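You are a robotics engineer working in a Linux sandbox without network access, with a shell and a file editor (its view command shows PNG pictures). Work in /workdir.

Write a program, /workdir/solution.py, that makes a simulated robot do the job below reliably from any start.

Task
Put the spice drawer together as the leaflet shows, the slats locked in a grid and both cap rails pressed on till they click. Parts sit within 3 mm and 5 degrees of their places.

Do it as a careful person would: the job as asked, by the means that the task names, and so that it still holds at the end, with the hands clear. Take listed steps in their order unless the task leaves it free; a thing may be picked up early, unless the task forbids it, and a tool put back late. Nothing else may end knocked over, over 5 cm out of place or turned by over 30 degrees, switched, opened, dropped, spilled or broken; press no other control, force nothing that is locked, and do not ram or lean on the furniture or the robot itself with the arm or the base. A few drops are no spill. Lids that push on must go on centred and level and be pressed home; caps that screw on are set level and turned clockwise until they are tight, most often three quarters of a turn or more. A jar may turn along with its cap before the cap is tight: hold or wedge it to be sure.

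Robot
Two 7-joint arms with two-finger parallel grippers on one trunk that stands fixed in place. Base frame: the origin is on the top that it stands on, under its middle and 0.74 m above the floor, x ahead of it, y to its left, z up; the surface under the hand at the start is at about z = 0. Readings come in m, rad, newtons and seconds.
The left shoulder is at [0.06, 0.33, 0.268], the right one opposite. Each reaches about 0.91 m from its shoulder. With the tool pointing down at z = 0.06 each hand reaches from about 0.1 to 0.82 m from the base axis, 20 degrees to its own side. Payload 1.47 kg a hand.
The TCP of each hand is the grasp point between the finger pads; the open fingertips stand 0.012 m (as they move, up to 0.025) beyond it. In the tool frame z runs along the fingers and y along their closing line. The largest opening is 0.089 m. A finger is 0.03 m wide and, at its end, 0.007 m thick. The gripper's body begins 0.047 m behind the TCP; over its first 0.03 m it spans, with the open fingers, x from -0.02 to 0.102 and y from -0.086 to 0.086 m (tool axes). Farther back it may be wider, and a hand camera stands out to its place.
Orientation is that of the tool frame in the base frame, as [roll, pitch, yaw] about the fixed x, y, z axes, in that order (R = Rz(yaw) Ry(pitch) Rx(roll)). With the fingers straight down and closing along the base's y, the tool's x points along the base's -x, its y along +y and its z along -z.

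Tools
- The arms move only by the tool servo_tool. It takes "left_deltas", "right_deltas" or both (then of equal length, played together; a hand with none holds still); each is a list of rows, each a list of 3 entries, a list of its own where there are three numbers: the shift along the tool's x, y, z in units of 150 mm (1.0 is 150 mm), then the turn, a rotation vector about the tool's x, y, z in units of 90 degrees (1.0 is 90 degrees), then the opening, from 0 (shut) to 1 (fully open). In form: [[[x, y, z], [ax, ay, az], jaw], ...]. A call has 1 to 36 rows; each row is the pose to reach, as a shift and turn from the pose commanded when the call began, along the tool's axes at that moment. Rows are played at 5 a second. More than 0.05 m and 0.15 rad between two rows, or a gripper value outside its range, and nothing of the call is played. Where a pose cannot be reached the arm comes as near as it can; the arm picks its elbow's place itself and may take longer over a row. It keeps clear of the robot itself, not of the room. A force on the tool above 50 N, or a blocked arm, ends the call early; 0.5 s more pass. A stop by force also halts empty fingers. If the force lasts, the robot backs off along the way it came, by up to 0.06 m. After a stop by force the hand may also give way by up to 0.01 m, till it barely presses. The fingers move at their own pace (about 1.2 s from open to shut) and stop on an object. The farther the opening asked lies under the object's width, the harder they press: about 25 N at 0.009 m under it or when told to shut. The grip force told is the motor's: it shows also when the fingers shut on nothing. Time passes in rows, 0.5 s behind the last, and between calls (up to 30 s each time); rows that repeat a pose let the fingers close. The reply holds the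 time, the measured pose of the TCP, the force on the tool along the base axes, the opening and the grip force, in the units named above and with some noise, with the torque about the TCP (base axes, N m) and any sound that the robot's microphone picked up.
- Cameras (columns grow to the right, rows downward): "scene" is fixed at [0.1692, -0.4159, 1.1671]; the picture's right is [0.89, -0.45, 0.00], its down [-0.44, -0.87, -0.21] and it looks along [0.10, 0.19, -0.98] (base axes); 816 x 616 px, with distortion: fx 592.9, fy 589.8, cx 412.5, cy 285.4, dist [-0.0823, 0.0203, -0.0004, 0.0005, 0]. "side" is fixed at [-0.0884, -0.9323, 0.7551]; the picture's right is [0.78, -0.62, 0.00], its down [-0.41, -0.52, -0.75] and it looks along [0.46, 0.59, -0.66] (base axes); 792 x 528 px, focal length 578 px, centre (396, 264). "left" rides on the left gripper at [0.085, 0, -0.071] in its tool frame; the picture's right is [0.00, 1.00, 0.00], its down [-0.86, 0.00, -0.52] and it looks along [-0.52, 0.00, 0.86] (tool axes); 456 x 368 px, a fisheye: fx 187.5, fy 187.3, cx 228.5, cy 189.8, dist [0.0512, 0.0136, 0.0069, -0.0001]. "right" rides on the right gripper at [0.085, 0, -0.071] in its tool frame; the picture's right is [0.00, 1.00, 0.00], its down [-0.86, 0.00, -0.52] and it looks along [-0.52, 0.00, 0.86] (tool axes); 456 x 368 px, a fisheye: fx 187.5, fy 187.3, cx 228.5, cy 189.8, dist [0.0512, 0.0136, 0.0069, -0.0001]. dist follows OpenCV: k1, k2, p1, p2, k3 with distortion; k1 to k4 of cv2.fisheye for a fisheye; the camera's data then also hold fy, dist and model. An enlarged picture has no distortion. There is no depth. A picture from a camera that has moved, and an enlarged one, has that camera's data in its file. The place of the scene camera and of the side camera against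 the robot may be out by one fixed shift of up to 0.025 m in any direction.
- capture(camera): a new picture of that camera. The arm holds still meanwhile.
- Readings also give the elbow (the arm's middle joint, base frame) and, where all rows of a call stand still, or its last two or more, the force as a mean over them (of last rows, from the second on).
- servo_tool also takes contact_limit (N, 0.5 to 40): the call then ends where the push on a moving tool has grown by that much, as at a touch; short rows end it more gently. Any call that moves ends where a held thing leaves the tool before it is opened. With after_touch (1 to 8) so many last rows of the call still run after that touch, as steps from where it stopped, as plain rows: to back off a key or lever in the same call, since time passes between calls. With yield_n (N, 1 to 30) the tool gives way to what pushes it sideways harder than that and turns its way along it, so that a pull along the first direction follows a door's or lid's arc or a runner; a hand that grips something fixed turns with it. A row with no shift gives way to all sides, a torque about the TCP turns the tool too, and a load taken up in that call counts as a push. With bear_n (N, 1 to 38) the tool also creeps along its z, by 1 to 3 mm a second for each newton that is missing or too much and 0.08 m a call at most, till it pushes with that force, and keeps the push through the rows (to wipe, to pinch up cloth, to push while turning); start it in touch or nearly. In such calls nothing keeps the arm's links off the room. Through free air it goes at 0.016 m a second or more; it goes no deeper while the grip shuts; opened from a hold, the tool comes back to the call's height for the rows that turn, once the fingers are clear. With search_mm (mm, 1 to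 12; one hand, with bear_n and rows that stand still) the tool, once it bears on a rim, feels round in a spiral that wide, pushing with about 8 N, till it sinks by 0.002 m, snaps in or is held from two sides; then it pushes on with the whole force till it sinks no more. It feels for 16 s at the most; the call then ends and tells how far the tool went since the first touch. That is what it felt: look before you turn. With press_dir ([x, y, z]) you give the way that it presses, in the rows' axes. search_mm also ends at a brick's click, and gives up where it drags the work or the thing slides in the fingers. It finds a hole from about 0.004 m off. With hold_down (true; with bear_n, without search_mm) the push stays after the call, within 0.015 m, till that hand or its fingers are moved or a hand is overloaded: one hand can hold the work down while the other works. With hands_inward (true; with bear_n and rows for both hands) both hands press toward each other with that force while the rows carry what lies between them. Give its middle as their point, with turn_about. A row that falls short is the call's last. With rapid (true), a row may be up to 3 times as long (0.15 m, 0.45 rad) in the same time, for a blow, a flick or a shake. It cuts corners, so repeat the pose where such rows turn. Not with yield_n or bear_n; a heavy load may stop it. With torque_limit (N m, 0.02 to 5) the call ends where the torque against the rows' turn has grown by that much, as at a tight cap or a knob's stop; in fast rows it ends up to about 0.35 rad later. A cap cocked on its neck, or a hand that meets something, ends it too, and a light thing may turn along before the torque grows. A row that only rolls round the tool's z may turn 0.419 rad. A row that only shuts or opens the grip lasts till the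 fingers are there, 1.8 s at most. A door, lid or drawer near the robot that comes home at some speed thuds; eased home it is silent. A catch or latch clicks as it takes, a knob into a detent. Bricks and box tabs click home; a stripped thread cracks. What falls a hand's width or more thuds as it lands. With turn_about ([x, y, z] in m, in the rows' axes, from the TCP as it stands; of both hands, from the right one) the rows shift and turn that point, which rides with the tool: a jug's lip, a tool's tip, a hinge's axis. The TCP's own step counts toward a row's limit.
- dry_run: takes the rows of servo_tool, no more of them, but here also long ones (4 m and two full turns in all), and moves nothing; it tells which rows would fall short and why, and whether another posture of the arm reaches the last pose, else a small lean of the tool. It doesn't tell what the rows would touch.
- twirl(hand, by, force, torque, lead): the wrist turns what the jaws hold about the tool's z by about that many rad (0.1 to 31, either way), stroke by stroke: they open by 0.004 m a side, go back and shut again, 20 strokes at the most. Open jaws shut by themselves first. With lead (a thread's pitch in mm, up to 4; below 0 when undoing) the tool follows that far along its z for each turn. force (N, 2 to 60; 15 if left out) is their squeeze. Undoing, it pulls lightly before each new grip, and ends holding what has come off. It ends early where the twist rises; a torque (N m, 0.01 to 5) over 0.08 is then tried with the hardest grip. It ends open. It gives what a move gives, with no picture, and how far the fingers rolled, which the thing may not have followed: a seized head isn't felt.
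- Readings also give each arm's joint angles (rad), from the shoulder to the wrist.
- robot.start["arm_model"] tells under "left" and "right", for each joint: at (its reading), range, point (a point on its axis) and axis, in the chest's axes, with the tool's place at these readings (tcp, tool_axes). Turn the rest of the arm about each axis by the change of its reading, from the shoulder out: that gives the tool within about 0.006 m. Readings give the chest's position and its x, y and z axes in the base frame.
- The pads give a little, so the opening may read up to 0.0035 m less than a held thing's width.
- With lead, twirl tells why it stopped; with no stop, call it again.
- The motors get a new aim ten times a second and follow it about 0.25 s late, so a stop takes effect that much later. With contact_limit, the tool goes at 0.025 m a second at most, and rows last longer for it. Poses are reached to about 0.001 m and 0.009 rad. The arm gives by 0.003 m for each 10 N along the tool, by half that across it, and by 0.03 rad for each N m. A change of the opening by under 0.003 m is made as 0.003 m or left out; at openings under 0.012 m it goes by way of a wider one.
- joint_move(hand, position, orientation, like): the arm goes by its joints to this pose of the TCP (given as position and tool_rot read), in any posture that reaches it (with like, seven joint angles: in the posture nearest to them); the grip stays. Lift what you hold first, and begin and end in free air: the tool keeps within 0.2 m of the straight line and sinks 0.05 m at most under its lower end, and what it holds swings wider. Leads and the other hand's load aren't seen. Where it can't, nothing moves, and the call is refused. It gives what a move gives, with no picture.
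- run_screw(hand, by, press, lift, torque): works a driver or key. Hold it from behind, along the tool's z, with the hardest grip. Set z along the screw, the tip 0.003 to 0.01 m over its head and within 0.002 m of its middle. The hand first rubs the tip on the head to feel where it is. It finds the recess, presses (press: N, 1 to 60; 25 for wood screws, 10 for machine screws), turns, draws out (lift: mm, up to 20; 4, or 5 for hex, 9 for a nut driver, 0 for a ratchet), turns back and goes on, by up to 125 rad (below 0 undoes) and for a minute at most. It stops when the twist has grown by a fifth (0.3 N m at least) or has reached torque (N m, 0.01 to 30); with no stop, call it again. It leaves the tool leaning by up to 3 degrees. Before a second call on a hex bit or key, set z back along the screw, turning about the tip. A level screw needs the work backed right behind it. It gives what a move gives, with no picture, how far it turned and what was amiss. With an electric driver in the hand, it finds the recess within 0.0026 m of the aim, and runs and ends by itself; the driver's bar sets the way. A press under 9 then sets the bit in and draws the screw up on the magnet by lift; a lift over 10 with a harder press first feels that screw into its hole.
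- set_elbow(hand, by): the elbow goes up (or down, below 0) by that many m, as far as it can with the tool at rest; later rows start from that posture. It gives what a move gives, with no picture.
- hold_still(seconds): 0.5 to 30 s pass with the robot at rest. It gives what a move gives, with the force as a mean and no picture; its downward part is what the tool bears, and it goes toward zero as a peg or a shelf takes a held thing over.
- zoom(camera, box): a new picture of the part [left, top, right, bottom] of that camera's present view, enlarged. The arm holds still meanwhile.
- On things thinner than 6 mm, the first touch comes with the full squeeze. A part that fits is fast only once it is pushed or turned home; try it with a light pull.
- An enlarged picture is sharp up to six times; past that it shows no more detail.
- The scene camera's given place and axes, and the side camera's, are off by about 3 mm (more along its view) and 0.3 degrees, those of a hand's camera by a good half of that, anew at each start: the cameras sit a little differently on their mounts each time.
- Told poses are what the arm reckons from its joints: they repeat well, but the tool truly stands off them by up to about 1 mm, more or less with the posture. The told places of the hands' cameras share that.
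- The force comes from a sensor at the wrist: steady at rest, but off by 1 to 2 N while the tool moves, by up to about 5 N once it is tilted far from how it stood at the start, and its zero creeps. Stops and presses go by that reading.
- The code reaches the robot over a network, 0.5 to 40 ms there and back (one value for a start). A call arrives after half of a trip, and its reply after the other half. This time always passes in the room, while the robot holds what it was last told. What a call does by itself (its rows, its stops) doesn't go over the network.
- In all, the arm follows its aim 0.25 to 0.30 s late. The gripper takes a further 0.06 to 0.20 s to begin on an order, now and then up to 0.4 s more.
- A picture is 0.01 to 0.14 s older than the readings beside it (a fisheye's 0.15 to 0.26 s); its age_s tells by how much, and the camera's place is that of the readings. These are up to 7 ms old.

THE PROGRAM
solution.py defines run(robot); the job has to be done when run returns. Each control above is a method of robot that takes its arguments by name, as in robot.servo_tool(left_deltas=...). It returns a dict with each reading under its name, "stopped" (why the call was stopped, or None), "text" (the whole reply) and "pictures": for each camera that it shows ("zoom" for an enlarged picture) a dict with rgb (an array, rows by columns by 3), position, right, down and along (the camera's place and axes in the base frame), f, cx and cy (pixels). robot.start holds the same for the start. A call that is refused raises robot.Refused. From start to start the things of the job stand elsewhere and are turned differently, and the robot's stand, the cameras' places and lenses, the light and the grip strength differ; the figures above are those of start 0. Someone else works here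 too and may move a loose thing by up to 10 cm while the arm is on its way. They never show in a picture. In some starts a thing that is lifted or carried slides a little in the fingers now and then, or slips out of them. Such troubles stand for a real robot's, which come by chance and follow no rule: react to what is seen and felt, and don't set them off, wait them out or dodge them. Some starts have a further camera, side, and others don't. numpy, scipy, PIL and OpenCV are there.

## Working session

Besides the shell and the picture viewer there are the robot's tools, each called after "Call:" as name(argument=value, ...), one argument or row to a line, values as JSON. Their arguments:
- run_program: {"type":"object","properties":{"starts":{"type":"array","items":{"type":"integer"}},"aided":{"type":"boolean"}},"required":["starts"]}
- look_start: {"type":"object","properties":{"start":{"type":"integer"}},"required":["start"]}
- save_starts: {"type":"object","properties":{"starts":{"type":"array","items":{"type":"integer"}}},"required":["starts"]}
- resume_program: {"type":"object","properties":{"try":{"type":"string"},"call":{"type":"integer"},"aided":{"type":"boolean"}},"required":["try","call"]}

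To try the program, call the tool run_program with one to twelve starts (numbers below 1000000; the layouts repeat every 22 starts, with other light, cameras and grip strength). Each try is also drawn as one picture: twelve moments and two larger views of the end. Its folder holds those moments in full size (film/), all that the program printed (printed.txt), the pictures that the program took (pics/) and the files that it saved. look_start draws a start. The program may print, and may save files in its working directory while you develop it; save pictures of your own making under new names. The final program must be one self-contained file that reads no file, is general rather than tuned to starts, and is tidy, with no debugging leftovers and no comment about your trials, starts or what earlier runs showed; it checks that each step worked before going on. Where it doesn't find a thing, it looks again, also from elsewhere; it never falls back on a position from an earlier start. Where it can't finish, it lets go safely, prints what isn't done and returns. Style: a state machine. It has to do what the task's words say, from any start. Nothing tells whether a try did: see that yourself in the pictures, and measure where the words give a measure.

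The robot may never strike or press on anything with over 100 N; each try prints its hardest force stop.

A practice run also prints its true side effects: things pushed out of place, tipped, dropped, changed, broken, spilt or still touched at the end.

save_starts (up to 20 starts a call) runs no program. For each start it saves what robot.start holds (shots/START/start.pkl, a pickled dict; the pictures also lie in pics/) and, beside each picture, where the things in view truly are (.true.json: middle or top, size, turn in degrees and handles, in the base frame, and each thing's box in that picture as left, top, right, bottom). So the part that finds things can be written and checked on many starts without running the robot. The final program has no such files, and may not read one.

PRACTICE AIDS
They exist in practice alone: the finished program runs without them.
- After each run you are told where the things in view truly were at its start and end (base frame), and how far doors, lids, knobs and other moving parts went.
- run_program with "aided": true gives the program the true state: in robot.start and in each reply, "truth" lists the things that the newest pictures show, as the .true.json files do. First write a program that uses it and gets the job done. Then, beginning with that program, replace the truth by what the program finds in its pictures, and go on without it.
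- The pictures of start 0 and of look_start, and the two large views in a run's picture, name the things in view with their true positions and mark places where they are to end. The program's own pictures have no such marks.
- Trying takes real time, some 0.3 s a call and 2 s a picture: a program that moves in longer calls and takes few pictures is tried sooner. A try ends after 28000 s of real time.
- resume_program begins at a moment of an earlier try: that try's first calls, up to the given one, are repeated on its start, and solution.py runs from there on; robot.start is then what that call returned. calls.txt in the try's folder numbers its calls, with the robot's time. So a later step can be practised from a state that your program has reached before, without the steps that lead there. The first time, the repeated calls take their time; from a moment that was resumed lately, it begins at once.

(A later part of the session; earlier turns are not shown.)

```bash
cd /workdir && cat src/g_job.py | sed -n 420,830p
```

```text
class Job(Planner):
    """The state machine: each state is a method of its name that returns the next state.

    For the present part, source holds where it stood at first, misses counts searches in vain,
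    caught counts how often it stuck on its way in, and away points from the end that did.
    """

    def __init__(self, robot):
        super().__init__(robot)
        self.views, self.visits = [], Counter()
        self.source, self.misses, self.caught, self.away = [], 0, 0, 1

    def run(self):
        state = State.SURVEY
        while state is not State.FINISH and self.visits[state] < VISITS:
            self.visits[state] += 1
            try:
                state = getattr(self, state.name.lower())()
            except Dropped:
                state = State.SEARCH
            except Blocked:
                state = State.RECOVER
        self.finish()

    # ---- finding the kit

    def survey(self):
        """Looks the table over, each time from higher up, and finds the frame."""
        self.views = self.tour(0.33 + 0.03 * min(self.visits[State.SURVEY] - 1, 2))
        self.frame = self.frame or next(iter(Finder(self.views, []).find([FRAME])), None)
        if not self.frame:
            return State.SURVEY if self.visits[State.SURVEY] < 3 else State.FINISH
        return State.IDENTIFY if self.visits[State.IDENTIFY] else State.CALIBRATE

    def calibrate(self):
        """Takes both hands round the frame, to learn how their cameras sit."""
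        views = [view for arm in self.arms[::-1]
                 for view in self.ring(arm, self.frame.middle, 0.22, 0.18)]
        fit_mounts(self.frame, views, self.things(self.frame))
        self.place_frame(self.frame.pose)
        return State.IDENTIFY

    def identify(self):
        """Finds the rest of the kit in the survey's views; in the last survey also lying down."""
        last = self.visits[State.SURVEY] > 2
        finder = Finder(self.views, self.things(), np.eye(4) if last else None)
        for sure in (True, False):
            self.add(finder.find([shape for shape in self.missing() if shape is not BATTEN], sure))
        self.add(Finder(self.views, self.things()).find([BATTEN] * self.missing().count(BATTEN)))
        complete = all(shape in (LEAFLET, BATTEN) for shape in self.missing())
        return State.CHOOSE if complete or last else State.SURVEY

    # ---- getting hold of a part

    def choose(self):
        """Begins the leaflet's next step."""
        if not self.steps:
            return State.INSPECT
        self.visits.clear()
        self.part, self.spoilt, self.caught = None, [], 0
        self.part = next(iter(self.spares()), None)
        self.source = [self.part.pose] if self.part else []
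        return State.LOCATE if self.part else State.SEARCH

    def locate(self):
        """Plans a grasp, and checks from close by that the part is where it was thought to be."""
        if not self.plan():
            return State.DISLODGE if self.visits[State.SEARCH] else State.SEARCH
        arm, part, ends = self.arm, self.part, ends_of(self.part.shape)
        arm.opening = self.grasp.opening
        self.move(arm, backed(part.pose @ self.grasp.pose, STAND_OFF))
        fit = Fit(part, [arm.look(core_corners(part))], self.things(part), resting_spread(part))
        if not fit.good:
            return State.SEARCH
        moved = np.linalg.norm(apply(fit.pose, ends) - apply(part.pose, ends), axis=1)
        part.pose = fit.pose
        return State.PICK if moved.max() < 0.004 else State.LOCATE

    def search(self):
        """Looks for a part that was dropped or moved: round its last place, then everywhere."""
        lost, self.misses = self.part, self.misses + 1
        if lost in self.parts:
            self.parts.remove(lost)
        for arm in self.arms:
            arm.let_go(arm.width + 0.014)
            arm.glide(raised(arm.aim, max(0, 0.24 - arm.aim[2, 3])))
            arm.opening = FULL_OPENING
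        if lost and self.misses % 3:
            height = 0.22 + 0.03 * (self.misses % 3)
            views = self.ring(self.nearest_arms(lost.middle)[0], lost.middle, height, 0.22, 7)
        else:
            views = self.tour()
        self.refit_frame(views)
        hints = [self.target(np.eye(4))] + self.source + ([lost.pose] if lost else [])
        found = self.look_for(self.step.shape, views, hints)
        if not found:
            return State.SEARCH if self.misses < 6 else State.FINISH
        self.part, self.misses = found[0], 0
        return State.VERIFY if self.misfit(self.part, self.step).max() < 0.008 else State.LOCATE

    def dislodge(self):
        """Gets at a part that cannot be gripped: by taking its like first, else by a push."""
        stray = self.part
        in_frame = (np.abs(apply(inverse(self.frame.pose), stray.middle)) < FRAME.core[1])[:2].all()
        for spare in () if in_frame else self.spares():
            self.part = spare
            if self.plan():
                self.source = [spare.pose]
                return State.LOCATE
        self.part = stray
        for arm, tips, shift, drag in self.pushes():
            self.park(self.partner(arm))
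            if arm.can_reach([backed(tips, 0.04), tips, shift @ tips]):
                arm.grip(0)
                self.move(arm, backed(tips, 0.04))
                travel = (self.drag if drag else self.push)(arm, tips, shift)
                stray.pose = pose_of(max(0, travel - RUN_UP) * unit(shift[:3, 3])) @ stray.pose
                arm.glide(backed(arm.aim, 0.08), 0.012)
                return State.SEARCH
        self.spoilt = []
        return State.SEARCH if self.visits[State.DISLODGE] < 4 else State.FINISH

    def push(self, arm, tips, shift):
        """Sets the fingers down behind the part and pushes gently; tells how far they went."""
        if arm.feel(tips, 4):
            return 0
        arm.feel(shift @ tips, 9)
        travel = distance(tips, arm.pose)
        arm.glide(blend(arm.aim, tips, 0.2))
        return travel

    def drag(self, arm, tips, shift):
        """Bears the fingers lightly on the part and draws it along; tells how far they went."""
        if not arm.feel(raised(tips, -0.01), 3):
            return 0
        arm.glide(raised(arm.aim, -7 * GIVE))
        arm.feel(shift @ arm.aim, 12)
        return distance(tips, arm.pose)

    def pick(self):
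        """Grips the part and lifts it."""
        arm, grasp = self.arm, self.grasp
        if self.close_on(arm, grasp):
            self.grasp = grasp.lifted
            arm.glide(raised(arm.aim, 0.03), 0.008)
            return self.after_grasp()
        if self.visits[State.PICK] > 1:
            self.spoilt.append(self.part.pose @ grasp.pose)
        corrected = self.part.shape is RAIL and self.roll_by_feel()
        self.draw_back(arm, grasp)
        return State.LOCATE if corrected else State.SEARCH

    def roll_by_feel(self):
        """Takes a rail to lie a quarter turn round if the fingers have met its other width."""
        rail, widths = self.part, np.ptp(RAIL.core, axis=0)[1:]
        if abs(self.arm.width + self.grasp.lifted.width - widths.sum()) > 0.002:
            return False
        pose = max(look_alikes(RAIL, squared(RAIL, rail.pose))[::2], key=lambda pose: pose[2, 2])
        rail.pose = raised(pose, RAIL.levels(rail.pose)[0] - RAIL.levels(pose)[0])
        return True

    def draw_back(self, arm, grasp):
        arm.grip(grasp.opening)
        arm.glide(backed(arm.aim, STAND_OFF), 0.015)

    def close_on(self, arm, grasp):
        """Goes in from the stand-off and shuts the fingers; tells whether they hold the part."""
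        part, goal = self.part, self.part.pose @ grasp.pose
        arm.glide(backed(goal, 0.032), 0.015)
        if arm.feel(goal, 5):
            if distance(arm.pose, goal) > 0.003:
                return False
            arm.glide(backed(arm.aim, 1.2 * MM))
        rest = arm.load
        arm.grip(0)
        if not grasp.lifted.width - 0.003 < arm.width < grasp.width + 0.003:
            return False
        off = step_between(goal, arm.pose) * (1, 0, 1, 0, 1, 0)
        arm.take(part, inverse(grasp.lifted.pose @ pose_of(off[:3], off[3:])))
        arm.glide(arm.eased(arm.load - rest))
        return True

    def after_grasp(self):
        if self.grasp.quarter:
            return State.HAND_OVER
        return State.RESTAGE if self.flip is None else State.ALIGN

    def restage(self):
        """Puts the part down in the open, to take it anew."""
        self.park(self.partner(self.arm))
        self.move(self.arm, self.free_place())
        self.put_down(self.arm)
        return State.LOCATE

    def put_down(self, arm):
        """Lowers the load till it rests and lets go; holds on if the arm cannot get down."""
        arm.feel(raised(arm.aim, -arm.aim[2, 3]), 4)
        if self.part.shape.levels(self.part.pose)[0] > 0.11:
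            raise Blocked
        arm.let_go(self.grasp.width + 0.012)
        arm.glide(raised(arm.aim, STAND_OFF), 0.015)

    def hand_over(self):
        """Passes a part that is not held by its top to the other hand."""
        giver, taker, part = self.arm, self.partner(self.arm), self.part
        self.park(taker)
        for offered, grasp, flip in self.meetings():
            if giver.can_reach([offered]):
                self.move(giver, offered)
                tool = part.pose @ grasp.pose
                if taker.can_reach([backed(tool, STAND_OFF), tool]):
                    break
        else:
            return State.RESTAGE
        taker.opening = grasp.opening
        self.move(taker, backed(tool, STAND_OFF))
        fit = Fit(part, [taker.look(core_corners(part))], [giver.hand], spread_of(3, 0.02))
        if fit.good:
            giver.take(part, inverse(giver.pose) @ fit.pose)
        if not self.close_on(taker, grasp):
            self.draw_back(taker, grasp)
            return State.HAND_OVER if self.visits[State.HAND_OVER] % 2 else State.RESTAGE
        self.arm, self.grasp, self.flip = taker, grasp, flip
        giver.let_go(giver.width + 0.024)
        giver.glide(backed(giver.aim, STAND_OFF), 0.012)
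        self.park(giver)
        self.move(taker, hand_pose(taker.aim[:3, 3], taker.split(taker.aim)[1]))
        taker.straighten()
        return self.after_grasp()

    # ---- fitting it

    def align(self):
        """Brings the part over the frame; measures the frame, and the part in the fingers."""
        arm, hover = self.arm, self.hover(0.2)
        self.move(arm, hover)
        edge = apply(arm.pose, [(x, 0, 0) for x in (0.02, 0.12)])
        views = [arm.look(edge), arm.look(core_corners(self.frame))]
        if not self.refit_frame(views):
            views = self.ring(arm, self.frame.middle, 0.3, 0.24)
            for frame in Finder(views, self.things(self.frame, *self.fitted)).find([FRAME]):
                self.place_frame(frame.pose)
            return State.ALIGN
        self.measure_hold(views[0])
        if self.part.shape is RAIL and self.inverted(views[0]):
            return State.HAND_OVER
        near = distance(hover, self.hover(0.2)) < 0.01 and angle_between(hover, self.hover()) < 0.04
        return State.INSERT if near or self.visits[State.ALIGN] % 3 == 0 else State.ALIGN

    def measure_hold(self, view):
        """Finds how the part sits in the fingers: as it was taken, else tipped, else slid along."""
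        arm, part = self.arm, self.part
        doubts = (((0.7 + self.caught, 0.7, 4), 0.015), ((1.5, 1.5, 8), 0.08), ((10, 1, 3), 0.015))
        for stage, (shift, tip) in enumerate(doubts):
            fit = Fit(part, [view], self.things(part), spread_of(shift, (0.004, tip, 0.004)),
                      pivot=inverse(arm.hold)[:3, 3])
            if fit.support > 0.55 and (fit.good or stage < 2):
                arm.take(part, inverse(arm.pose) @ fit.pose)
                if fit.good or stage == self.caught == 0:
                    return

    def inverted(self, view):
        """Whether the held rail shows the edges of its open side; its hold is then corrected."""
        arm, rail = self.arm, self.part
        fit = Fit(Thing(RAIL, look_alikes(RAIL, rail.pose)[1]), [view], self.things(rail),
                  spread_of((0.7, 0.7, 2), (0.004, 0.015, 0.004)))
        if fit.support > 0.46:
            arm.take(rail, inverse(arm.pose) @ fit.pose)
            self.grasp = self.grasp._replace(quarter=2)
        return self.grasp.quarter == 2

    def insert(self):
        """Lowers the part into its seat and lets go; one that sticks on the way is aligned anew."""
        arm, part = self.arm, self.part
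        height, load = self.lower()
        if height > min(0.012, self.step.entrance - 0.0045):
            tipping = load[3:] @ part.pose[:3, 1]
            self.caught += 1
            self.away = np.sign(tipping) if abs(tipping) > 0.1 else self.away
            return State.ALIGN
        arm.glide(raised(arm.eased(load), GIVE * max(0, load[2])))
        arm.let_go(self.grasp.width + 0.014)
        arm.glide(backed(arm.aim, 0.04), 0.012)
        part.pose = self.target(self.flip)
        return State.PRESS if part.shape is RAIL else State.VERIFY

    def lower(self):
        """Lowers the part towards its seat, steering it through the air and then giving way to
        the grooves. Tells how high over the seat it came to rest, and the load that stopped it."""
        arm, part, entrance = self.arm, self.part, self.step.entrance
        along, across = NUDGES[self.caught % len(NUDGES)]
        nudge = pose_of((self.away * along * MM, across * MM, 0))
        goal = self.target(self.flip) @ nudge @ inverse(arm.hold)
        ends, stalls = apply(arm.hold, ends_of(part.shape)), 0
        arm.glide(raised(goal, entrance + HOVER), 0.01)
        rest, load, height = arm.load, np.zeros(6), entrance + HOVER
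        while height > -0.008 and stalls < 3:
            aside = np.linalg.norm(load[:2]) > 2.5
            drop = 0.002 if aside else 0.007 if height > entrance - 0.012 else 0.01
            aim = arm.steered(goal, ends) if height > entrance + 0.002 else arm.eased(load)
            met = arm.feel(raised(aim, -drop), 8 + 3 * stalls)
            load, height = arm.load - rest, arm.pose[2, 3] - goal[2, 3]
            borne = met or load[2] > 3 or abs(load[3:] @ part.pose[:3, 1]) > 0.25
            if borne and not 0.005 < height < entrance - 0.0045:
                break
            stalls += met or load[2] > 8
        return height, load

    @property
    def clicked(self):
        """Whether more clicks have been heard than the rails fitted so far account for."""
        rails = sum(part.shape is RAIL for part in self.fitted)
        return sum(arm.clicks for arm in self.arms) > rails

    def press(self):
        """Presses on the part's top with the shut fingers: lightly, or on a rail till it clicks."""
        arm, part = self.arm, self.part
        top, force = part.shape.core.mean(axis=0), 34 if part.shape is RAIL else 12
        top[2] = part.shape.core[1, 2] + tip_reach(0)
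        yaw = arm.split(arm.aim)[1]
        arm.grip(0)
        for along in (0, 0.07, -0.07) if part.shape is RAIL else (0,):
            touch = hand_pose(apply(part.pose, top + (along, 0, 0)), yaw)
            self.move(arm, raised(touch, 0.025))
            rest = arm.load
            arm.glide(raised(touch, 0.01))
            arm.feel(raised(arm.aim, -0.04), 5)
            for _ in range(10):
                if self.clicked or arm.load[2] - rest[2] > force:
                    break
                arm.play([raised(arm.eased(arm.load - rest), -0.002)] * 3)
            arm.glide(raised(arm.pose, 0.02), 0.01)
            if self.clicked:
                break
        return State.VERIFY

    def verify(self):
        """Ends the step if the part is seen in its seat or, for a rail, has clicked."""
        arm, part = self.arm, self.part
        arm.opening = FULL_OPENING
        above = hand_pose((*part.middle[:2], 0.21), arm.split(arm.aim)[1])
        views = self.views_from(arm, [above @ pose_of((0, aside, 0)) for aside in (-0.07, 0.07)],
                                core_corners(part))
        if part.shape is not RAIL:
            self.refit_frame(views)
        seen = self.measure(part, self.step, views)
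        if not self.clicked:
            if not seen:
                return State.SEARCH
            aside, high = self.misfit(part, self.step) > SEATED
            if aside or high or part.shape is RAIL:
                return State.LOCATE if aside or self.visits[State.PRESS] >= 2 else State.PRESS
        self.fitted[part] = inverse(self.frame.pose) @ part.pose
        self.steps.pop(0)
        arm.straighten()
        return State.CHOOSE

    # ---- mishaps and the end

    def recover(self):
        """Frees the arms after a move that was blocked, and takes the work up again."""
        for arm in self.arms:
            if distance(arm.aim, arm.home) > 0.01:
                rise = np.clip(0.3 - arm.aim[2, 3], 0, 0.04)
                arm.play(line(arm.aim, raised(arm.aim, rise), 0.01))
                arm.straighten()
        if not self.steps:
            return State.FINISH
        if self.visits[State.SURVEY]:
            return State.SURVEY
        if self.arm and self.arm.held:
            return self.after_grasp() if self.visits[State.RECOVER] % 3 else State.RESTAGE
        if self.part and self.grasp:
            self.spoilt.append(self.part.pose @ self.grasp.pose)
        return State.SEARCH

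    def inspect(self):
        """Looks the drawer over; a step whose part is not seen in its seat counts as not done."""
        views = self.ring(self.arm, self.frame.middle, 0.24, 0.18)
        self.steps = [step for step, part in zip(STEPS, self.fitted)
                      if not self.measure(part, step, views, 0.4)
                      or (self.misfit(part, step) > SEATED + MM).any()]
        return State.FINISH

    def finish(self):
        """Puts down what is still held, takes the hands clear and reports."""
        for arm in sorted(self.arms, key=lambda arm: arm.held is not None):
            with suppress(Blocked, Dropped):
                if arm.held:
                    with suppress(Blocked):
                        self.move(arm, self.free_place())
                    self.put_down(arm)
            with suppress(Blocked, Dropped):
                self.park(arm)
        print("Not done: " + ", ".join(step.name for step in self.steps) if self.steps
              else "The drawer is assembled.")


def run(robot):
    Job(robot).run()
```

```bash
cd /workdir && cat src/d_search.py
```

```text
# ---------------------------------------------------------------- finding things

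TURN_BINS = 16  # directions of edges that a sketch tells apart
CHANCE = 0.15  # how often a point meets an edge by chance
SHARP = 1.5  # px
CREASE = 0.4  # the weight of an edge between two seen faces, against an outline's
SUNK = 10.0  # the penalty for a point inside something known
CELL = 0.003  # the grid of the map of heights
IN_SIGHT = 0.2


def in_sight(points, views):
    """Which of the points lie well under one of the cameras."""
    eyes = np.array([view.pose[:2, 3] for view in views])
    return np.linalg.norm(points[..., None, :2] - eyes, axis=-1).min(axis=-1) < IN_SIGHT


class Sketch:
    """The straight edges of a view that neither the known things nor their print account for."""

    def __init__(self, view, known):
        self.view, self.pose = view, view.pose.astype(np.float32)
        starts, ways = view.segments[:, 0], view.segments[:, 1] - view.segments[:, 0]
        probes = starts[:, None] + np.linspace(0.15, 0.85, 4)[:, None] * ways[:, None]
        aside = 2.5 * unit(ways)[:, None, ::-1] * (-1, 1)
        rays = view.rays(np.array([probes - aside, probes, probes + aside])).reshape(-1, 3)
        printed = [thing for thing in known if thing.shape is LEAFLET]
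        solid = Solid(view.gripper, *[thing.placed for thing in printed + known])
        faces = solid.first_hit(view.pose[:3, 3], rays)[1].reshape(3, len(starts), 4)
        busy = 3 * (len(view.gripper[1]) + len(printed) * len(LEAFLET.boxes))
        taken = (faces != faces[1]).any(axis=0) | ((faces[1] >= 0) & (faces[1] < busy))
        self.free = taken.mean(axis=1) < 0.7
        self.remoteness = np.ones((TURN_BINS, *view.image.shape[:2]), np.uint8)
        turns = np.floor(np.arctan2(ways[:, 1], ways[:, 0]) * TURN_BINS / PI - 0.5).astype(int)
        for number, layer in enumerate(self.remoteness):
            chosen = view.segments[self.free & ((number - turns) % TURN_BINS < 2)]
            cv2.polylines(layer, list(np.round(16 * chosen).astype(np.int32)), False, 0, shift=4)
            layer[:] = np.minimum(4 * cv2.distanceTransform(layer, cv2.DIST_L2, 3), 255)

    def evidence(self, points, tangents, blur):
        """How much speaks for (above 0) or against an edge within blur px of each point."""
        view, turn = self.view, self.pose[:3, :3]
        local = turn.T @ (points - self.pose[:3, 3]).reshape(-1, 3).T
        u, v = local[:2] / np.maximum(local[2], 1e-3)
        column, row = (view.focal * w + float(c + 0.5) for w, c in zip((u, v), view.centre))
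        inside = np.nonzero((column > 2) & (column < view.size[0] - 2)
                            & (row > 2) & (row < view.size[1] - 2))[0]
        way = turn.T @ np.broadcast_to(tangents, points.shape).reshape(-1, 3)[inside].T
        angle = np.arctan2(way[1] - v[inside] * way[2], way[0] - u[inside] * way[2])
        worth = np.exp(-0.5 * (np.arange(256) / 4 / blur) ** 2) - CHANCE
        result = np.zeros(len(u), np.float32)
        cells = (np.floor(angle * TURN_BINS / PI).astype(int) % TURN_BINS,
                 row[inside].astype(int), column[inside].astype(int))
        result[inside] = worth[self.remoteness[cells]]
        return result.reshape(points.shape[:-1])


def lines_in_space(sketches, sloping):
    """The edges that several sketches agree on, best first: (ends, sketch's and segment's number).

    An edge counts for more where the sketches show that it goes on beyond its ends.
    """
    rises = np.arange(-0.45, 0.46, 0.025) if sloping else np.zeros(1)
    height, rise = (grid.ravel() for grid in np.meshgrid(np.arange(0, 0.125, 0.003), rises))
    shares, found = np.linspace(-0.875, 1.875, 12, dtype=np.float32)[:, None], []
    for number, sketch in enumerate(sketches):
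        eye, rays = sketch.pose[:3, 3], sketch.view.rays(sketch.view.segments)
        rays = rays / np.maximum(-rays[..., 2:], 1e-3)
        flat = eye + rays * (eye[2] - 0.04)
        lengths = np.linalg.norm(flat[:, 1] - flat[:, 0], axis=1)
        chosen = np.nonzero(sketch.free & (lengths > (0.04 if sloping else 0.025))
                            & in_sight(flat.mean(axis=1), [other.view for other in sketches]))[0]
        for batch in np.array_split(chosen, 1 + len(chosen) * len(height) // 5000):
            levels = height[:, None] + rise[:, None] * lengths[batch, None, None] * (-0.5, 0.5)
            ends = (eye + rays[batch, None] * (eye[2] - levels[..., None])).astype(np.float32)
            ways = ends[:, :, 1:] - ends[:, :, :1]
            points = ends[:, :, :1] + shares * ways
            scores = sum(other.evidence(points, ways, SHARP)
                         for other in sketches if other is not sketch)
            thirds = scores.reshape(*levels.shape[:2], 3, 4).mean(axis=3)
            before, scores, beyond = np.moveaxis(thirds, 2, 0)
            scores += np.clip(before, 0, scores) + np.clip(beyond, 0, scores)
            scores *= levels.min(axis=2) > -0.003
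            for k, score, level, end in zip(batch, scores, levels, ends):
                for _ in range(2):
                    best = np.argmax(score)
                    if score[best] > 0.8:
                        found.append((score[best] * lengths[k], end[best].astype(float), number, k))
                    score[np.abs(level.mean(axis=1) - level[best].mean()) < 0.012] = 0
    return [entry[1:] for entry in sorted(found, key=lambda entry: -entry[0])]


def distinct(lines):
    """The lines without those that lie along an earlier one."""
    kept = np.zeros((0, 2, 3))
    for ends in lines:
        offsets = ends - kept.mean(axis=1)[:, None]
        aside = np.linalg.norm(np.cross(offsets, unit(kept[:, 1:] - kept[:, :1])), axis=2)
        near = np.linalg.norm(offsets.mean(axis=1), axis=1) < 0.08
        if not (near & (aside.max(axis=1) < 0.002)).any():
            kept = np.concatenate([kept, ends[None]])
    return kept


def slid(poses, span, step):
    """The poses, each slid lengthwise in steps up to a span either way."""
    slides = np.linspace(-span, span, 2 + int(2 * span / step))[:, None, None, None]
    return (poses + slides * poses[:, :, :1] * (0, 0, 0, 1)).reshape(-1, 4, 4)


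def look_alikes(shape, pose):
    """The other poses in which a part has the same outline."""
    middle = pose_of(shape.core.mean(axis=0))
    return [pose @ middle @ rolled(roll) @ pose_of(turn=(0, 0, flip)) @ inverse(middle)
            for roll in np.arange(0, 2 * PI, PI / 2 if shape is RAIL else PI)
            for flip in (0, PI)[:1 + shape.sided]][1:]


def squared(shape, pose):
    """The pose, rolled about the middle of its uppermost side till it lies squarely."""
    top = pose_of(shape.core.mean(axis=0) + np.round(pose[2, :3]) * np.ptp(shape.core, axis=0) / 2)
    return pose @ top @ rolled(-cant(pose)) @ inverse(top)


class Finder:
    """Looks in some views for things beside those that are known.

    They are taken to stand upright, unless they may have fallen from a pose before; that pose
    then decides between look-alikes where the views cannot.
    """

    def __init__(self, views, known, before=None):
        self.views, self.known, self.before, self.fallen = views, [], before, before is not None
        eyes = np.array([view.pose[:2, 3] for view in views])
        self.origin, corner = eyes.min(axis=0) - 2 * IN_SIGHT, eyes.max(axis=0) + 2 * IN_SIGHT
        self.grid, self.relief = [np.arange(*ends, CELL) for ends in zip(self.origin, corner)], 0
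        self.take_in(known)
        self.lines = lines_in_space(self.sketches, self.fallen)

    def take_in(self, things):
        """Counts things as known: maps their heights and sketches what is left unexplained."""
        self.known += things
        self.sketches = [Sketch(view, self.known) for view in self.views]
        solid = Solid(*[(thing.pose, thing.shape.body) for thing in things])
        eye, (xs, ys) = np.array([0, 0, 100.0]), self.grid
        shares = [solid.first_hit(eye, np.column_stack([x + 0 * ys, ys, 0 * ys]) - eye)[0]
                  for x in xs]
        self.relief = np.maximum(eye[2] * (1 - np.array(shares)), self.relief)

    def rough_scores(self, shape, count, poses, blur):
        """For each pose, how well the sketches bear out so many of the shape's edge points, less
        a penalty for those that would lie in something known."""
        if len(poses) > 4000:
            return np.concatenate([self.rough_scores(shape, count, half, blur)
                                   for half in np.array_split(poses, 2)])
        index = np.random.default_rng(0).permutation(len(shape.points))[:count]
        own, tangents, outward, poses = (array.astype(np.float32) for array in (
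            shape.points[index], shape.tangents[index], shape.outward[index], poses))
        turns, places = poses[:, :3, :3].transpose(0, 2, 1), poses[:, None, :3, 3]
        inner = np.clip(own, shape.core[0] + CELL, shape.core[1] - CELL) @ turns + places
        cells = (inner[..., :2] - self.origin) / CELL + 0.5
        cells = np.clip(cells, 0, np.array(self.relief.shape) - 1)
        sunk = inner[..., 2] < self.relief[tuple(np.moveaxis(cells.astype(int), 2, 0))] - CELL
        scores = -SUNK * sunk.sum(axis=1)
        points, tangents = own @ turns + places, tangents @ turns
        for sketch in self.sketches:
            near = np.nonzero(sketch.view.inside(sketch.view.project(poses[:, :3, 3])[0], -100))[0]
            eyes = np.einsum("nij,nj->ni", turns[near], sketch.pose[:3, 3] - poses[near, :3, 3])
            fronts = sum((eyes[:, None, k] - own[:, k]) * outward[:, k] > 0 for k in range(3))
            facing = np.where(shape.convex[index], fronts == 1, 0) + CREASE * (fronts == 2)
            evidence = sketch.evidence(points[near], tangents[near], blur)
            scores[near] += (evidence * facing).sum(axis=1)
        return scores

    def ranked(self, shape, poses, blur, count):
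        """So many of the poses with the best rough score, without those much like a better one."""
        poses = poses[np.argsort(-self.rough_scores(shape, 40, poses, blur))[:2000]]
        kept, marks = [], np.zeros((0, 2, 3))
        for pose in poses[np.argsort(-self.rough_scores(shape, 200, poses, blur))]:
            mark = apply(pose, shape.core)
            apart = np.linalg.norm(marks - mark, axis=2).max(axis=1)
            if (len(kept) < count and (apart > 2 * blur * MM).all()
                    and (apart < 0.06).sum() < count / 4):
                kept, marks = kept + [pose], np.concatenate([marks, mark[None]])
        return np.array(kept).reshape(-1, 4, 4)

    def climbed(self, shape, poses, blur):
        """The poses after a random climb in their rough score."""
        random, middle = np.random.default_rng(0), pose_of(shape.core.mean(axis=0))
        stride = blur * spread_of((1, 0.4, 0.4), (0.012, 0.004, 0.004))
        for _ in range(5):
            steps = random.normal(size=(24, 6)) * stride * (np.arange(24) > 0)[:, None]
            trials = poses[:, None] @ [middle @ pose_of(step[:3], step[3:]) @ inverse(middle)
                                       for step in steps]
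            scores = self.rough_scores(shape, 100, trials.reshape(-1, 4, 4), blur)
            poses = trials[np.arange(len(poses)), scores.reshape(-1, 24).argmax(axis=1)]
        return poses

    def candidates(self, shape):
        """Poses, the likeliest first, at which a long edge of the shape's core lies on a line."""
        rolls = np.arange(0, 2 * PI, PI / 18) if self.fallen else [shape.roll]
        edges = np.array([pose_of(turn=(0, 0, flip)) @ rolled(roll) @ pose_of((0, -y, -z))
                          for flip in (0, PI)[:1 + shape.sided] for roll in rolls
                          for y in shape.core[:, 1] for z in shape.core[:, 2]])
        section, found = np.unique(shape.corners[:, 1:], axis=0), np.zeros((0, 4, 4))
        lines = [ends for ends, number, k in self.lines if self.sketches[number].free[k]]
        for start, end in distinct(lines[:600]):
            way = unit(end - start)
            spare = np.ptp(shape.core[:, 0]) + 0.01 - np.linalg.norm(end - start)
            poses = (pose_of((start + end) / 2, (0, 0, np.arctan2(way[1], way[0])))
                     @ pose_of(turn=(0, -np.arcsin(way[2]), 0)) @ edges)
            feet = (poses[:, 2, 1:3] @ section.T).min(axis=1) + poses[:, 2, 3]
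            if spare > 0 and len(found) < 150000:
                poses = poses[(feet > -0.006) & (self.fallen | (feet < 0.012))]
                poses = slid(poses, spare / 2, 0.01 if self.fallen else 0.004)
                found = np.concatenate([found, poses])
        found = found[in_sight(found[:, :3, 3], self.views)]
        for blur, count in ((5, 60), (3, 30), (SHARP, 20)) if self.fallen else ():
            found = self.climbed(shape, self.ranked(shape, found, blur, count), blur)
        return self.ranked(shape, found, SHARP, 12)

    def merit(self, shape, fit):
        """How much speaks for a fit; nothing, if the thing would float or stick in another."""
        solid, table = Solid((fit.pose, shape.boxes)), (raised(TABLE.pose, -0.003), TABLE.boxes)
        firm = [thing for thing in self.known if thing.shape not in RACKS.values()]
        gap = solid.gap(solid_of([*self.known, TABLE]))
        if (not fit.good or fit.seen < 60 or gap > (0.005 if shape in (RAIL, BATTEN) else 0.012)
                or solid.gap(solid_of(firm, table)) < -0.004):
            return 0
        turned = angle_between(self.before, fit.pose) if self.fallen else 0
        return fit.seen * fit.support ** 4 * np.exp(-0.5 * (gap / 0.006) ** 2 - 0.03 * turned)

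    def fit_from(self, shape, pose, shift, turn):
        return Fit(Thing(shape, pose), self.views, self.known, spread_of(shift, turn))

    def best_fit(self, shape, poses):
        """The fit with most merit that starts from one of the poses, or None."""
        fits, turn = [], (0.05, 0.02, 0.01) if self.fallen else (0.015, 0.01, 0.01)
        for pose in poses:
            fit = self.fit_from(shape, pose, 2.5, turn)
            if fit.support > 0.33 and not fit.sure:
                pose, = self.ranked(shape, slid(fit.pose[None], shape.high[0], 0.003), SHARP, 1)
                fit = max(fit, self.fit_from(shape, pose, 2.5, turn), key=lambda f: f.evidence)
            alikes = look_alikes(shape, fit.pose) if fit.support > 0.33 and self.fallen else ()
            rivals = [self.fit_from(shape, pose, 1.5, (0.04, 0.006, 0.006)) for pose in alikes]
            fits += [fit for fit in [fit] + rivals if self.merit(shape, fit)]
            if any(fit.sure for fit in fits):
                break
        return max(fits, default=None, key=lambda f: (1 + 0.2 * f.sure) * self.merit(shape, f))

    def settled(self, shape, fit):
        """The pose of a fit, not in the table, and squared unless the views speak against that.

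        They tell little about the lean of a part on edge, whose foot is in its own shadow.
        """
        if abs(cant(fit.pose)) < 0.3:
            square = self.fit_from(shape, squared(shape, fit.pose), 1.5, (0.001, 0.006, 0.006))
            if square.support > fit.support - BENEFIT * (1 + 2.5 * abs(fit.pose[2, 2])):
                fit = square
        return raised(fit.pose, max(0, -shape.levels(fit.pose)[0]))

    def find(self, shapes, sure=False, hints=()):
        """Those of the shapes that the views show, or surely show; hints are poses to try first."""
        found = []
        for shape in shapes:
            fit = self.best_fit(shape, [*hints, *self.candidates(shape)][:4 if sure else None])
            if fit and (fit.sure or not sure):
                found.append(Thing(shape, self.settled(shape, fit)))
                self.take_in(found[-1:])
        return found
```

```bash
cd /workdir && grep -n -i "leaflet" runs/041_start20/log.txt | head -40; cat tail_dev.py
```

```text
12:    fit leaflet v3-9 (512.6 -161.5 -2.7 | -27.20 0.46 -87.60) step [-1.1  0.4 -3.1 45.1 10.7 -2.3] sup 0.23 end 0.26 n 1033 ev -125
193:    fit leaflet v65-71 (517.5 -167.8 1.1 | -26.19 -0.75 -88.40) step [  4.   -0.1   2.7  62.5  -1.3 -24.6] sup 0.30 end 0.57 n 601 ev -28
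230:    fit leaflet v65-71 (193.0 -212.2 107.3 | 109.79 0.12 -89.86) step [ -1.8   0.1  -9.8 -22.3   3.9  -3. ] sup 0.58 end 0.08 n 1005 ev 230
231:    fit leaflet v65-71 (193.0 -206.8 107.5 | 109.31 0.12 -89.85) step [-1.   1.4 -0.3 -8.4  0.1 -0.2] sup 0.58 end 0.08 n 1009 ev 233
232:    fit leaflet v65-71 (193.1 -208.3 107.7 | -110.17 0.12 90.20) step [ -2.    2.   -0.4 -15.   -2.3   3.7] sup 0.50 end 0.15 n 1641 ev 244
233:    fit leaflet v65-71 (-85.7 -209.5 5.3 | -69.83 -0.12 -89.80) step [ 2.   2.   0.4 15.  -2.3 -3.8] sup 0.50 end 0.15 n 1641 ev 244
234:    fit leaflet v65-71 (-87.6 -207.5 10.3 | 70.89 -0.10 90.15) step [-0.2  0.5  0.1  3.4  0.2 -0.5] sup 0.56 end 0.07 n 1057 ev 218
235:    fit leaflet v65-71 (365.5 -179.7 60.5 | -20.54 9.51 -53.12) step [ 1.8 -0.2  0.1 -7.6 27.4  9. ] sup 0.42 end 0.29 n 701 ev 50
236:    fit leaflet v65-71 (367.7 -183.1 60.2 | -20.50 10.78 -52.91) step [ 2.3 -0.4  0.2 -0.  19.5 11.2] sup 0.45 end 0.30 n 696 ev 71
237:    fit leaflet v65-71 (367.4 -183.2 60.3 | 20.64 -10.83 127.08) step [-0.  -0.1  0.   2.3 -1.   0.1] sup 0.29 end 0.29 n 46 ev -3
238:    fit leaflet v65-71 (482.9 -162.6 332.9 | 159.31 10.97 -53.12) step [ 0.4 -0.   0.2 -2.7 -4.5  2.2] sup 0.58 end 0.29 n 214 ev 50
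239:    fit leaflet v65-71 (482.2 -162.4 333.4 | -159.53 -10.89 127.11) step [-0.2 -0.1 -0.  -0.5  1.7 -1. ] sup 0.45 end 0.29 n 694 ev 71
240:    fit leaflet v65-71 (245.8 -114.1 80.6 | -12.53 -14.16 127.48) step [ 0.8  1.5 -2.9 -4.9  5.8 -0.3] sup 0.55 end 0.27 n 434 ev 88
241:    fit leaflet v65-71 (246.1 -114.6 79.4 | -12.63 -13.85 127.50) step [ 1.4  0.6 -1.  -1.7  5.1  1.5] sup 0.56 end 0.26 n 433 ev 89
242:    fit leaflet v65-71 (247.2 -113.8 79.5 | 13.22 13.81 -52.32) step [-0.  -0.1 -0.   9.6 -0.   3.1] sup 0.53 end 0.12 n 163 ev 30
243:    fit leaflet v65-71 (235.6 -210.0 360.3 | 166.77 -13.81 127.68) step [ 0.  -0.1  0.  -9.8 -0.  -3.1] sup 0.53 end 0.12 n 163 ev 30
244:    fit leaflet v65-71 (236.3 -209.0 360.7 | -167.31 13.80 -52.48) step [-0.3  0.2  0.2  1.   0.9 -0.4] sup 0.56 end 0.27 n 433 ev 91
245:    fit leaflet v65-71 (193.0 -209.0 107.4 | 109.10 0.12 -89.85) step [ -1.9   0.1  -8.6 -33.9   5.2  -1.7] sup 0.58 end 0.08 n 1008 ev 232
246:    fit leaflet v65-71 (193.0 -203.6 107.6 | 108.57 0.05 -89.83) step [-0.9  1.6 -0.3 -9.2  0.8  1.1] sup 0.58 end 0.07 n 1012 ev 233
247:    fit leaflet v65-71 (193.1 -205.0 107.8 | -110.17 0.09 90.19) step [ -1.7   4.   -0.7 -27.9  -1.1   2.1] sup 0.49 end 0.13 n 1644 ev 233
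248:    fit leaflet v65-71 (-85.7 -204.3 5.4 | -69.83 -0.10 -89.81) step [-0.1  3.9  0.7 28.  -1.2 -2.2] sup 0.49 end 0.12 n 1649 ev 228
249:    fit leaflet v65-71 (-88.8 -204.6 14.0 | 71.63 -0.03 90.17) step [-0.3  0.5  0.1  3.4  0.1 -0.2] sup 0.56 end 0.07 n 1060 ev 220


# ================= development hooks
import pickle, time
_LOG = open('log.txt', 'w'); _VIEWS = []; _T0 = time.process_time(); _CTX = {'state': '', 't': 0}
np.set_printoptions(precision=4, suppress=True, linewidth=170)
def _show(p): return '(%.1f %.1f %.1f | %.2f %.2f %.2f)' % (*(p[:3, 3] * 1000), *Rotation.from_matrix(p[:3, :3]).as_euler('xyz', degrees=True))
def _log(*a): print(*a, file=_LOG, flush=True)
def _pack(things): return [(t.shape.name, t.pose, t.shape.boxes) for t in things if t.shape]
_look = Arm.look
def _look2(self, *a, **k):
    v = _look(self, *a, **k); v.n = len(_VIEWS); j = _CTX['job']
    _VIEWS.append(dict(tag=_CTX['state'], arm=self.name, told=v.told, focal=v.focal, centre=v.centre, rgb=v.image.astype(np.uint8), gripper=v.gripper, mount=self.mount, things=_pack(j.things()), truth=_CTX.get('truth'), held=self.held and (self.held.shape.name, self.hold)))
    if _CTX.get('truth') and j.part and _CTX['state'] not in ('survey', 'calibrate'):
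        t = min(_CTX['truth'], key=lambda t: np.linalg.norm(t['centre'] - j.part.middle))
        _log('    truth', t['name'], t['centre'], t['yaw'], t['tilt'], t['foot_top_z'], 'believed', j.part.middle)
    return v
Arm.look = _look2
_read = Arm.read
def _read2(self, reply):
    _CTX['t'] = reply.get('time_s', 0); self.reply = reply
    x = [l for l in reply.get('text', '').splitlines() if not l.startswith(('left_', 'right_', 'chest', 'time', 'stops so far', 'head pan')) and 'joints allow a turn' not in l and 'as much as was asked' not in l and 'picture' not in l]
    if x and _CTX['state']: _log('    !', self.name, ' / '.join(x)[:300])
    _read(self, reply)
Arm.read = _read2
_play = Arm.play
def _play2(self, path, **o):
    r = _play(self, path, **o)
    if not r and not o: _log('    short', self.name, len(path), _show(self.pose), 'of', _show(path[-1]), 'q', self.reply.get(self.name + '_joint angles'), self.stopped[:150])
    return r
Arm.play = _play2
_can = Arm.can_reach
def _can2(self, poses):
    r = _can(self, poses)
    if not r: _log('    no reach', self.name, [_show(p) for p in poses])
    return r
Arm.can_reach = _can2
_fit = Fit.__init__
def _fit2(self, thing, views, others, spread, *a, **k):
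    _fit(self, thing, views, others, spread, *a, **k)
    if _CTX['state'] != 'calibrate':
        pv = pose_of(k.get('pivot', thing.shape.middle))
        _log('    fit', thing.shape.name, 'v%d-%d' % (views[0].n, views[-1].n), _show(self.pose), 'step', np.round(step_between(thing.pose @ pv, self.pose @ pv) * 1000, 1), 'sup %.2f end %.2f n %d ev %.0f' % (self.support, self.end_support, self.seen, self.evidence))
Fit.__init__ = _fit2
_feel = Arm.feel
def _feel2(self, goal, force):
    r = _feel(self, goal, force); j = _CTX['job']
    if _CTX['state'] in ('insert', 'press', 'dislodge'):
        _log('      feel', r, _show(self.held.pose if self.held else self.pose), np.round(self.load, 2))
    return r
Arm.feel = _feel2
_misfit = Bench.misfit
def _misfit2(self, part, step):
    r = _misfit(self, part, step); _log('      misfit', np.round(r * 1000, 1)); return r
Bench.misfit = _misfit2
_STATES, _RESUME = [], None
def _state_of(j, state):
    T = j.things()
    if j.part is not None and j.part not in T: T = T + [j.part]
    return dict(state=state, things=_pack(T), fitted=[(T.index(p), x) for p, x in j.fitted.items()], done=9 - len(j.steps), part=j.part and T.index(j.part), source=j.source,
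                arm=j.arm and j.arms.index(j.arm), grasp=j.grasp and tuple(j.grasp)[:6], flip=j.flip,
                arms=[dict(mount=a.mount, held=bool(a.held), hold=a.hold, clicks=a.clicks, opening=a.opening) for a in j.arms])
def _resumed(j):
    S, j.survey = _RESUME, _survey.__get__(j)
    shapes = [FRAME, *KIT, *RACKS.values()]
    T = [Thing(next(s for s in shapes if s.name == n and (n != 'rack' or np.allclose(s.boxes, b))), p) for n, p, b in S['things']]
    j.frame, j.parts = T[0], [t for t in T[1:] if t.shape in (*RACKS, RAIL, LEAFLET)]
    j.fixtures = [t for t in T[1:] if t not in j.parts]
    j.fitted, j.steps, j.part = {T[i]: x for i, x in S['fitted']}, STEPS[S['done']:], S['part'] and T[S['part']]
    j.source, j.flip, j.grasp = S['source'], S['flip'], S['grasp'] and Grasp(*S['grasp'])
    j.arm = None if S['arm'] is None else j.arms[S['arm']]
    for a, s in zip(j.arms, S['arms']):
        a.mount, a.hold, a.clicks, a.opening, a.held = s['mount'], s['hold'], s['clicks'], s['opening'], j.part if s['held'] else None
    return State[S['state']]
def _wrap(name):
    f = getattr(Job, name)
    def g(self):
        _CTX['state'] = name; _CTX['job'] = self; _CTX.setdefault('seq', []).append(name)
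        _STATES.append(_state_of(self, name.upper()))
        _log('%s [%s] call %d t=%.0f cpu=%.0f' % (name.upper(), self.steps[0].name if self.steps else '', _CTX['calls'], _CTX['t'], time.process_time() - _T0))
        try: return f(self)
        except (Dropped, Blocked) as e:
            _log('    **', type(e).__name__, [_show(a.pose) for a in self.arms]); _CTX['seq'].append(type(e).__name__.upper()); raise
        finally:
            if name == 'calibrate': _log('    mounts', [_show(a.mount) for a in self.arms], _show(self.frame.pose))
            if name in ('pick', 'hand_over') and self.grasp: _log('    grasp', self.arm.name, 'q', self.grasp.quarter, 'along %.0f open %.0f w %.1f' % (self.grasp.along * 1000, self.grasp.opening * 1000, self.arm.width * 1000), _show(self.grasp.pose))
    setattr(Job, name, g)
for _s in State: _wrap(_s.name.lower())
_run, _survey = run, Job.survey
Job.survey = lambda j: _resumed(j) if _RESUME else _survey(j)
_choose = Job.choose
Job.choose = lambda j: State.FINISH if _RESUME and 9 - len(j.steps) >= _RESUME['done'] + _CTX.get('more', 1) else _choose(j)
class _Robot:
    def __init__(s, r): s._r = r
    def __getattr__(s, k):
        f = getattr(s._r, k)
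        if k in ('start', 'Refused'): return f
        def g(**kw):
            _CTX['calls'] += 1
            try: r = f(**kw)
            except s._r.Refused as e:
                _log('    refused', k, str(e)[:200]); raise
            if k == 'dry_run' and 'every row is in reach' not in r['text']: _log('    dry:', r['text'][:400].replace('\n', ' / '))
            if r.get('truth'): _CTX['truth'] = r['truth']
            return r
        return g
def run(robot):
    _CTX['calls'] = 0
    if _RESUME:
        robot.start['pictures'] = {n: robot.capture(camera=n)['pictures'][n] for n in ('left', 'right')}
        _CTX['calls'] = _RESUME['call'] + 2
    try: _run(_Robot(robot))
    finally:
        pickle.dump(_VIEWS, open('data.pkl', 'wb')); pickle.dump(_STATES, open('states.pkl', 'wb'))
        c = Counter(_CTX['seq']); base = dict(survey=1, calibrate=1, identify=1, choose=10, locate=9, pick=9, align=9, insert=9, verify=9, press=2, inspect=1, finish=1)
        print('extra', {k: v - base.get(k, 0) for k, v in c.items() if v != base.get(k, 0)}, 't=%.0f cpu=%.0f' % (_CTX['t'], time.process_time() - _T0))
```

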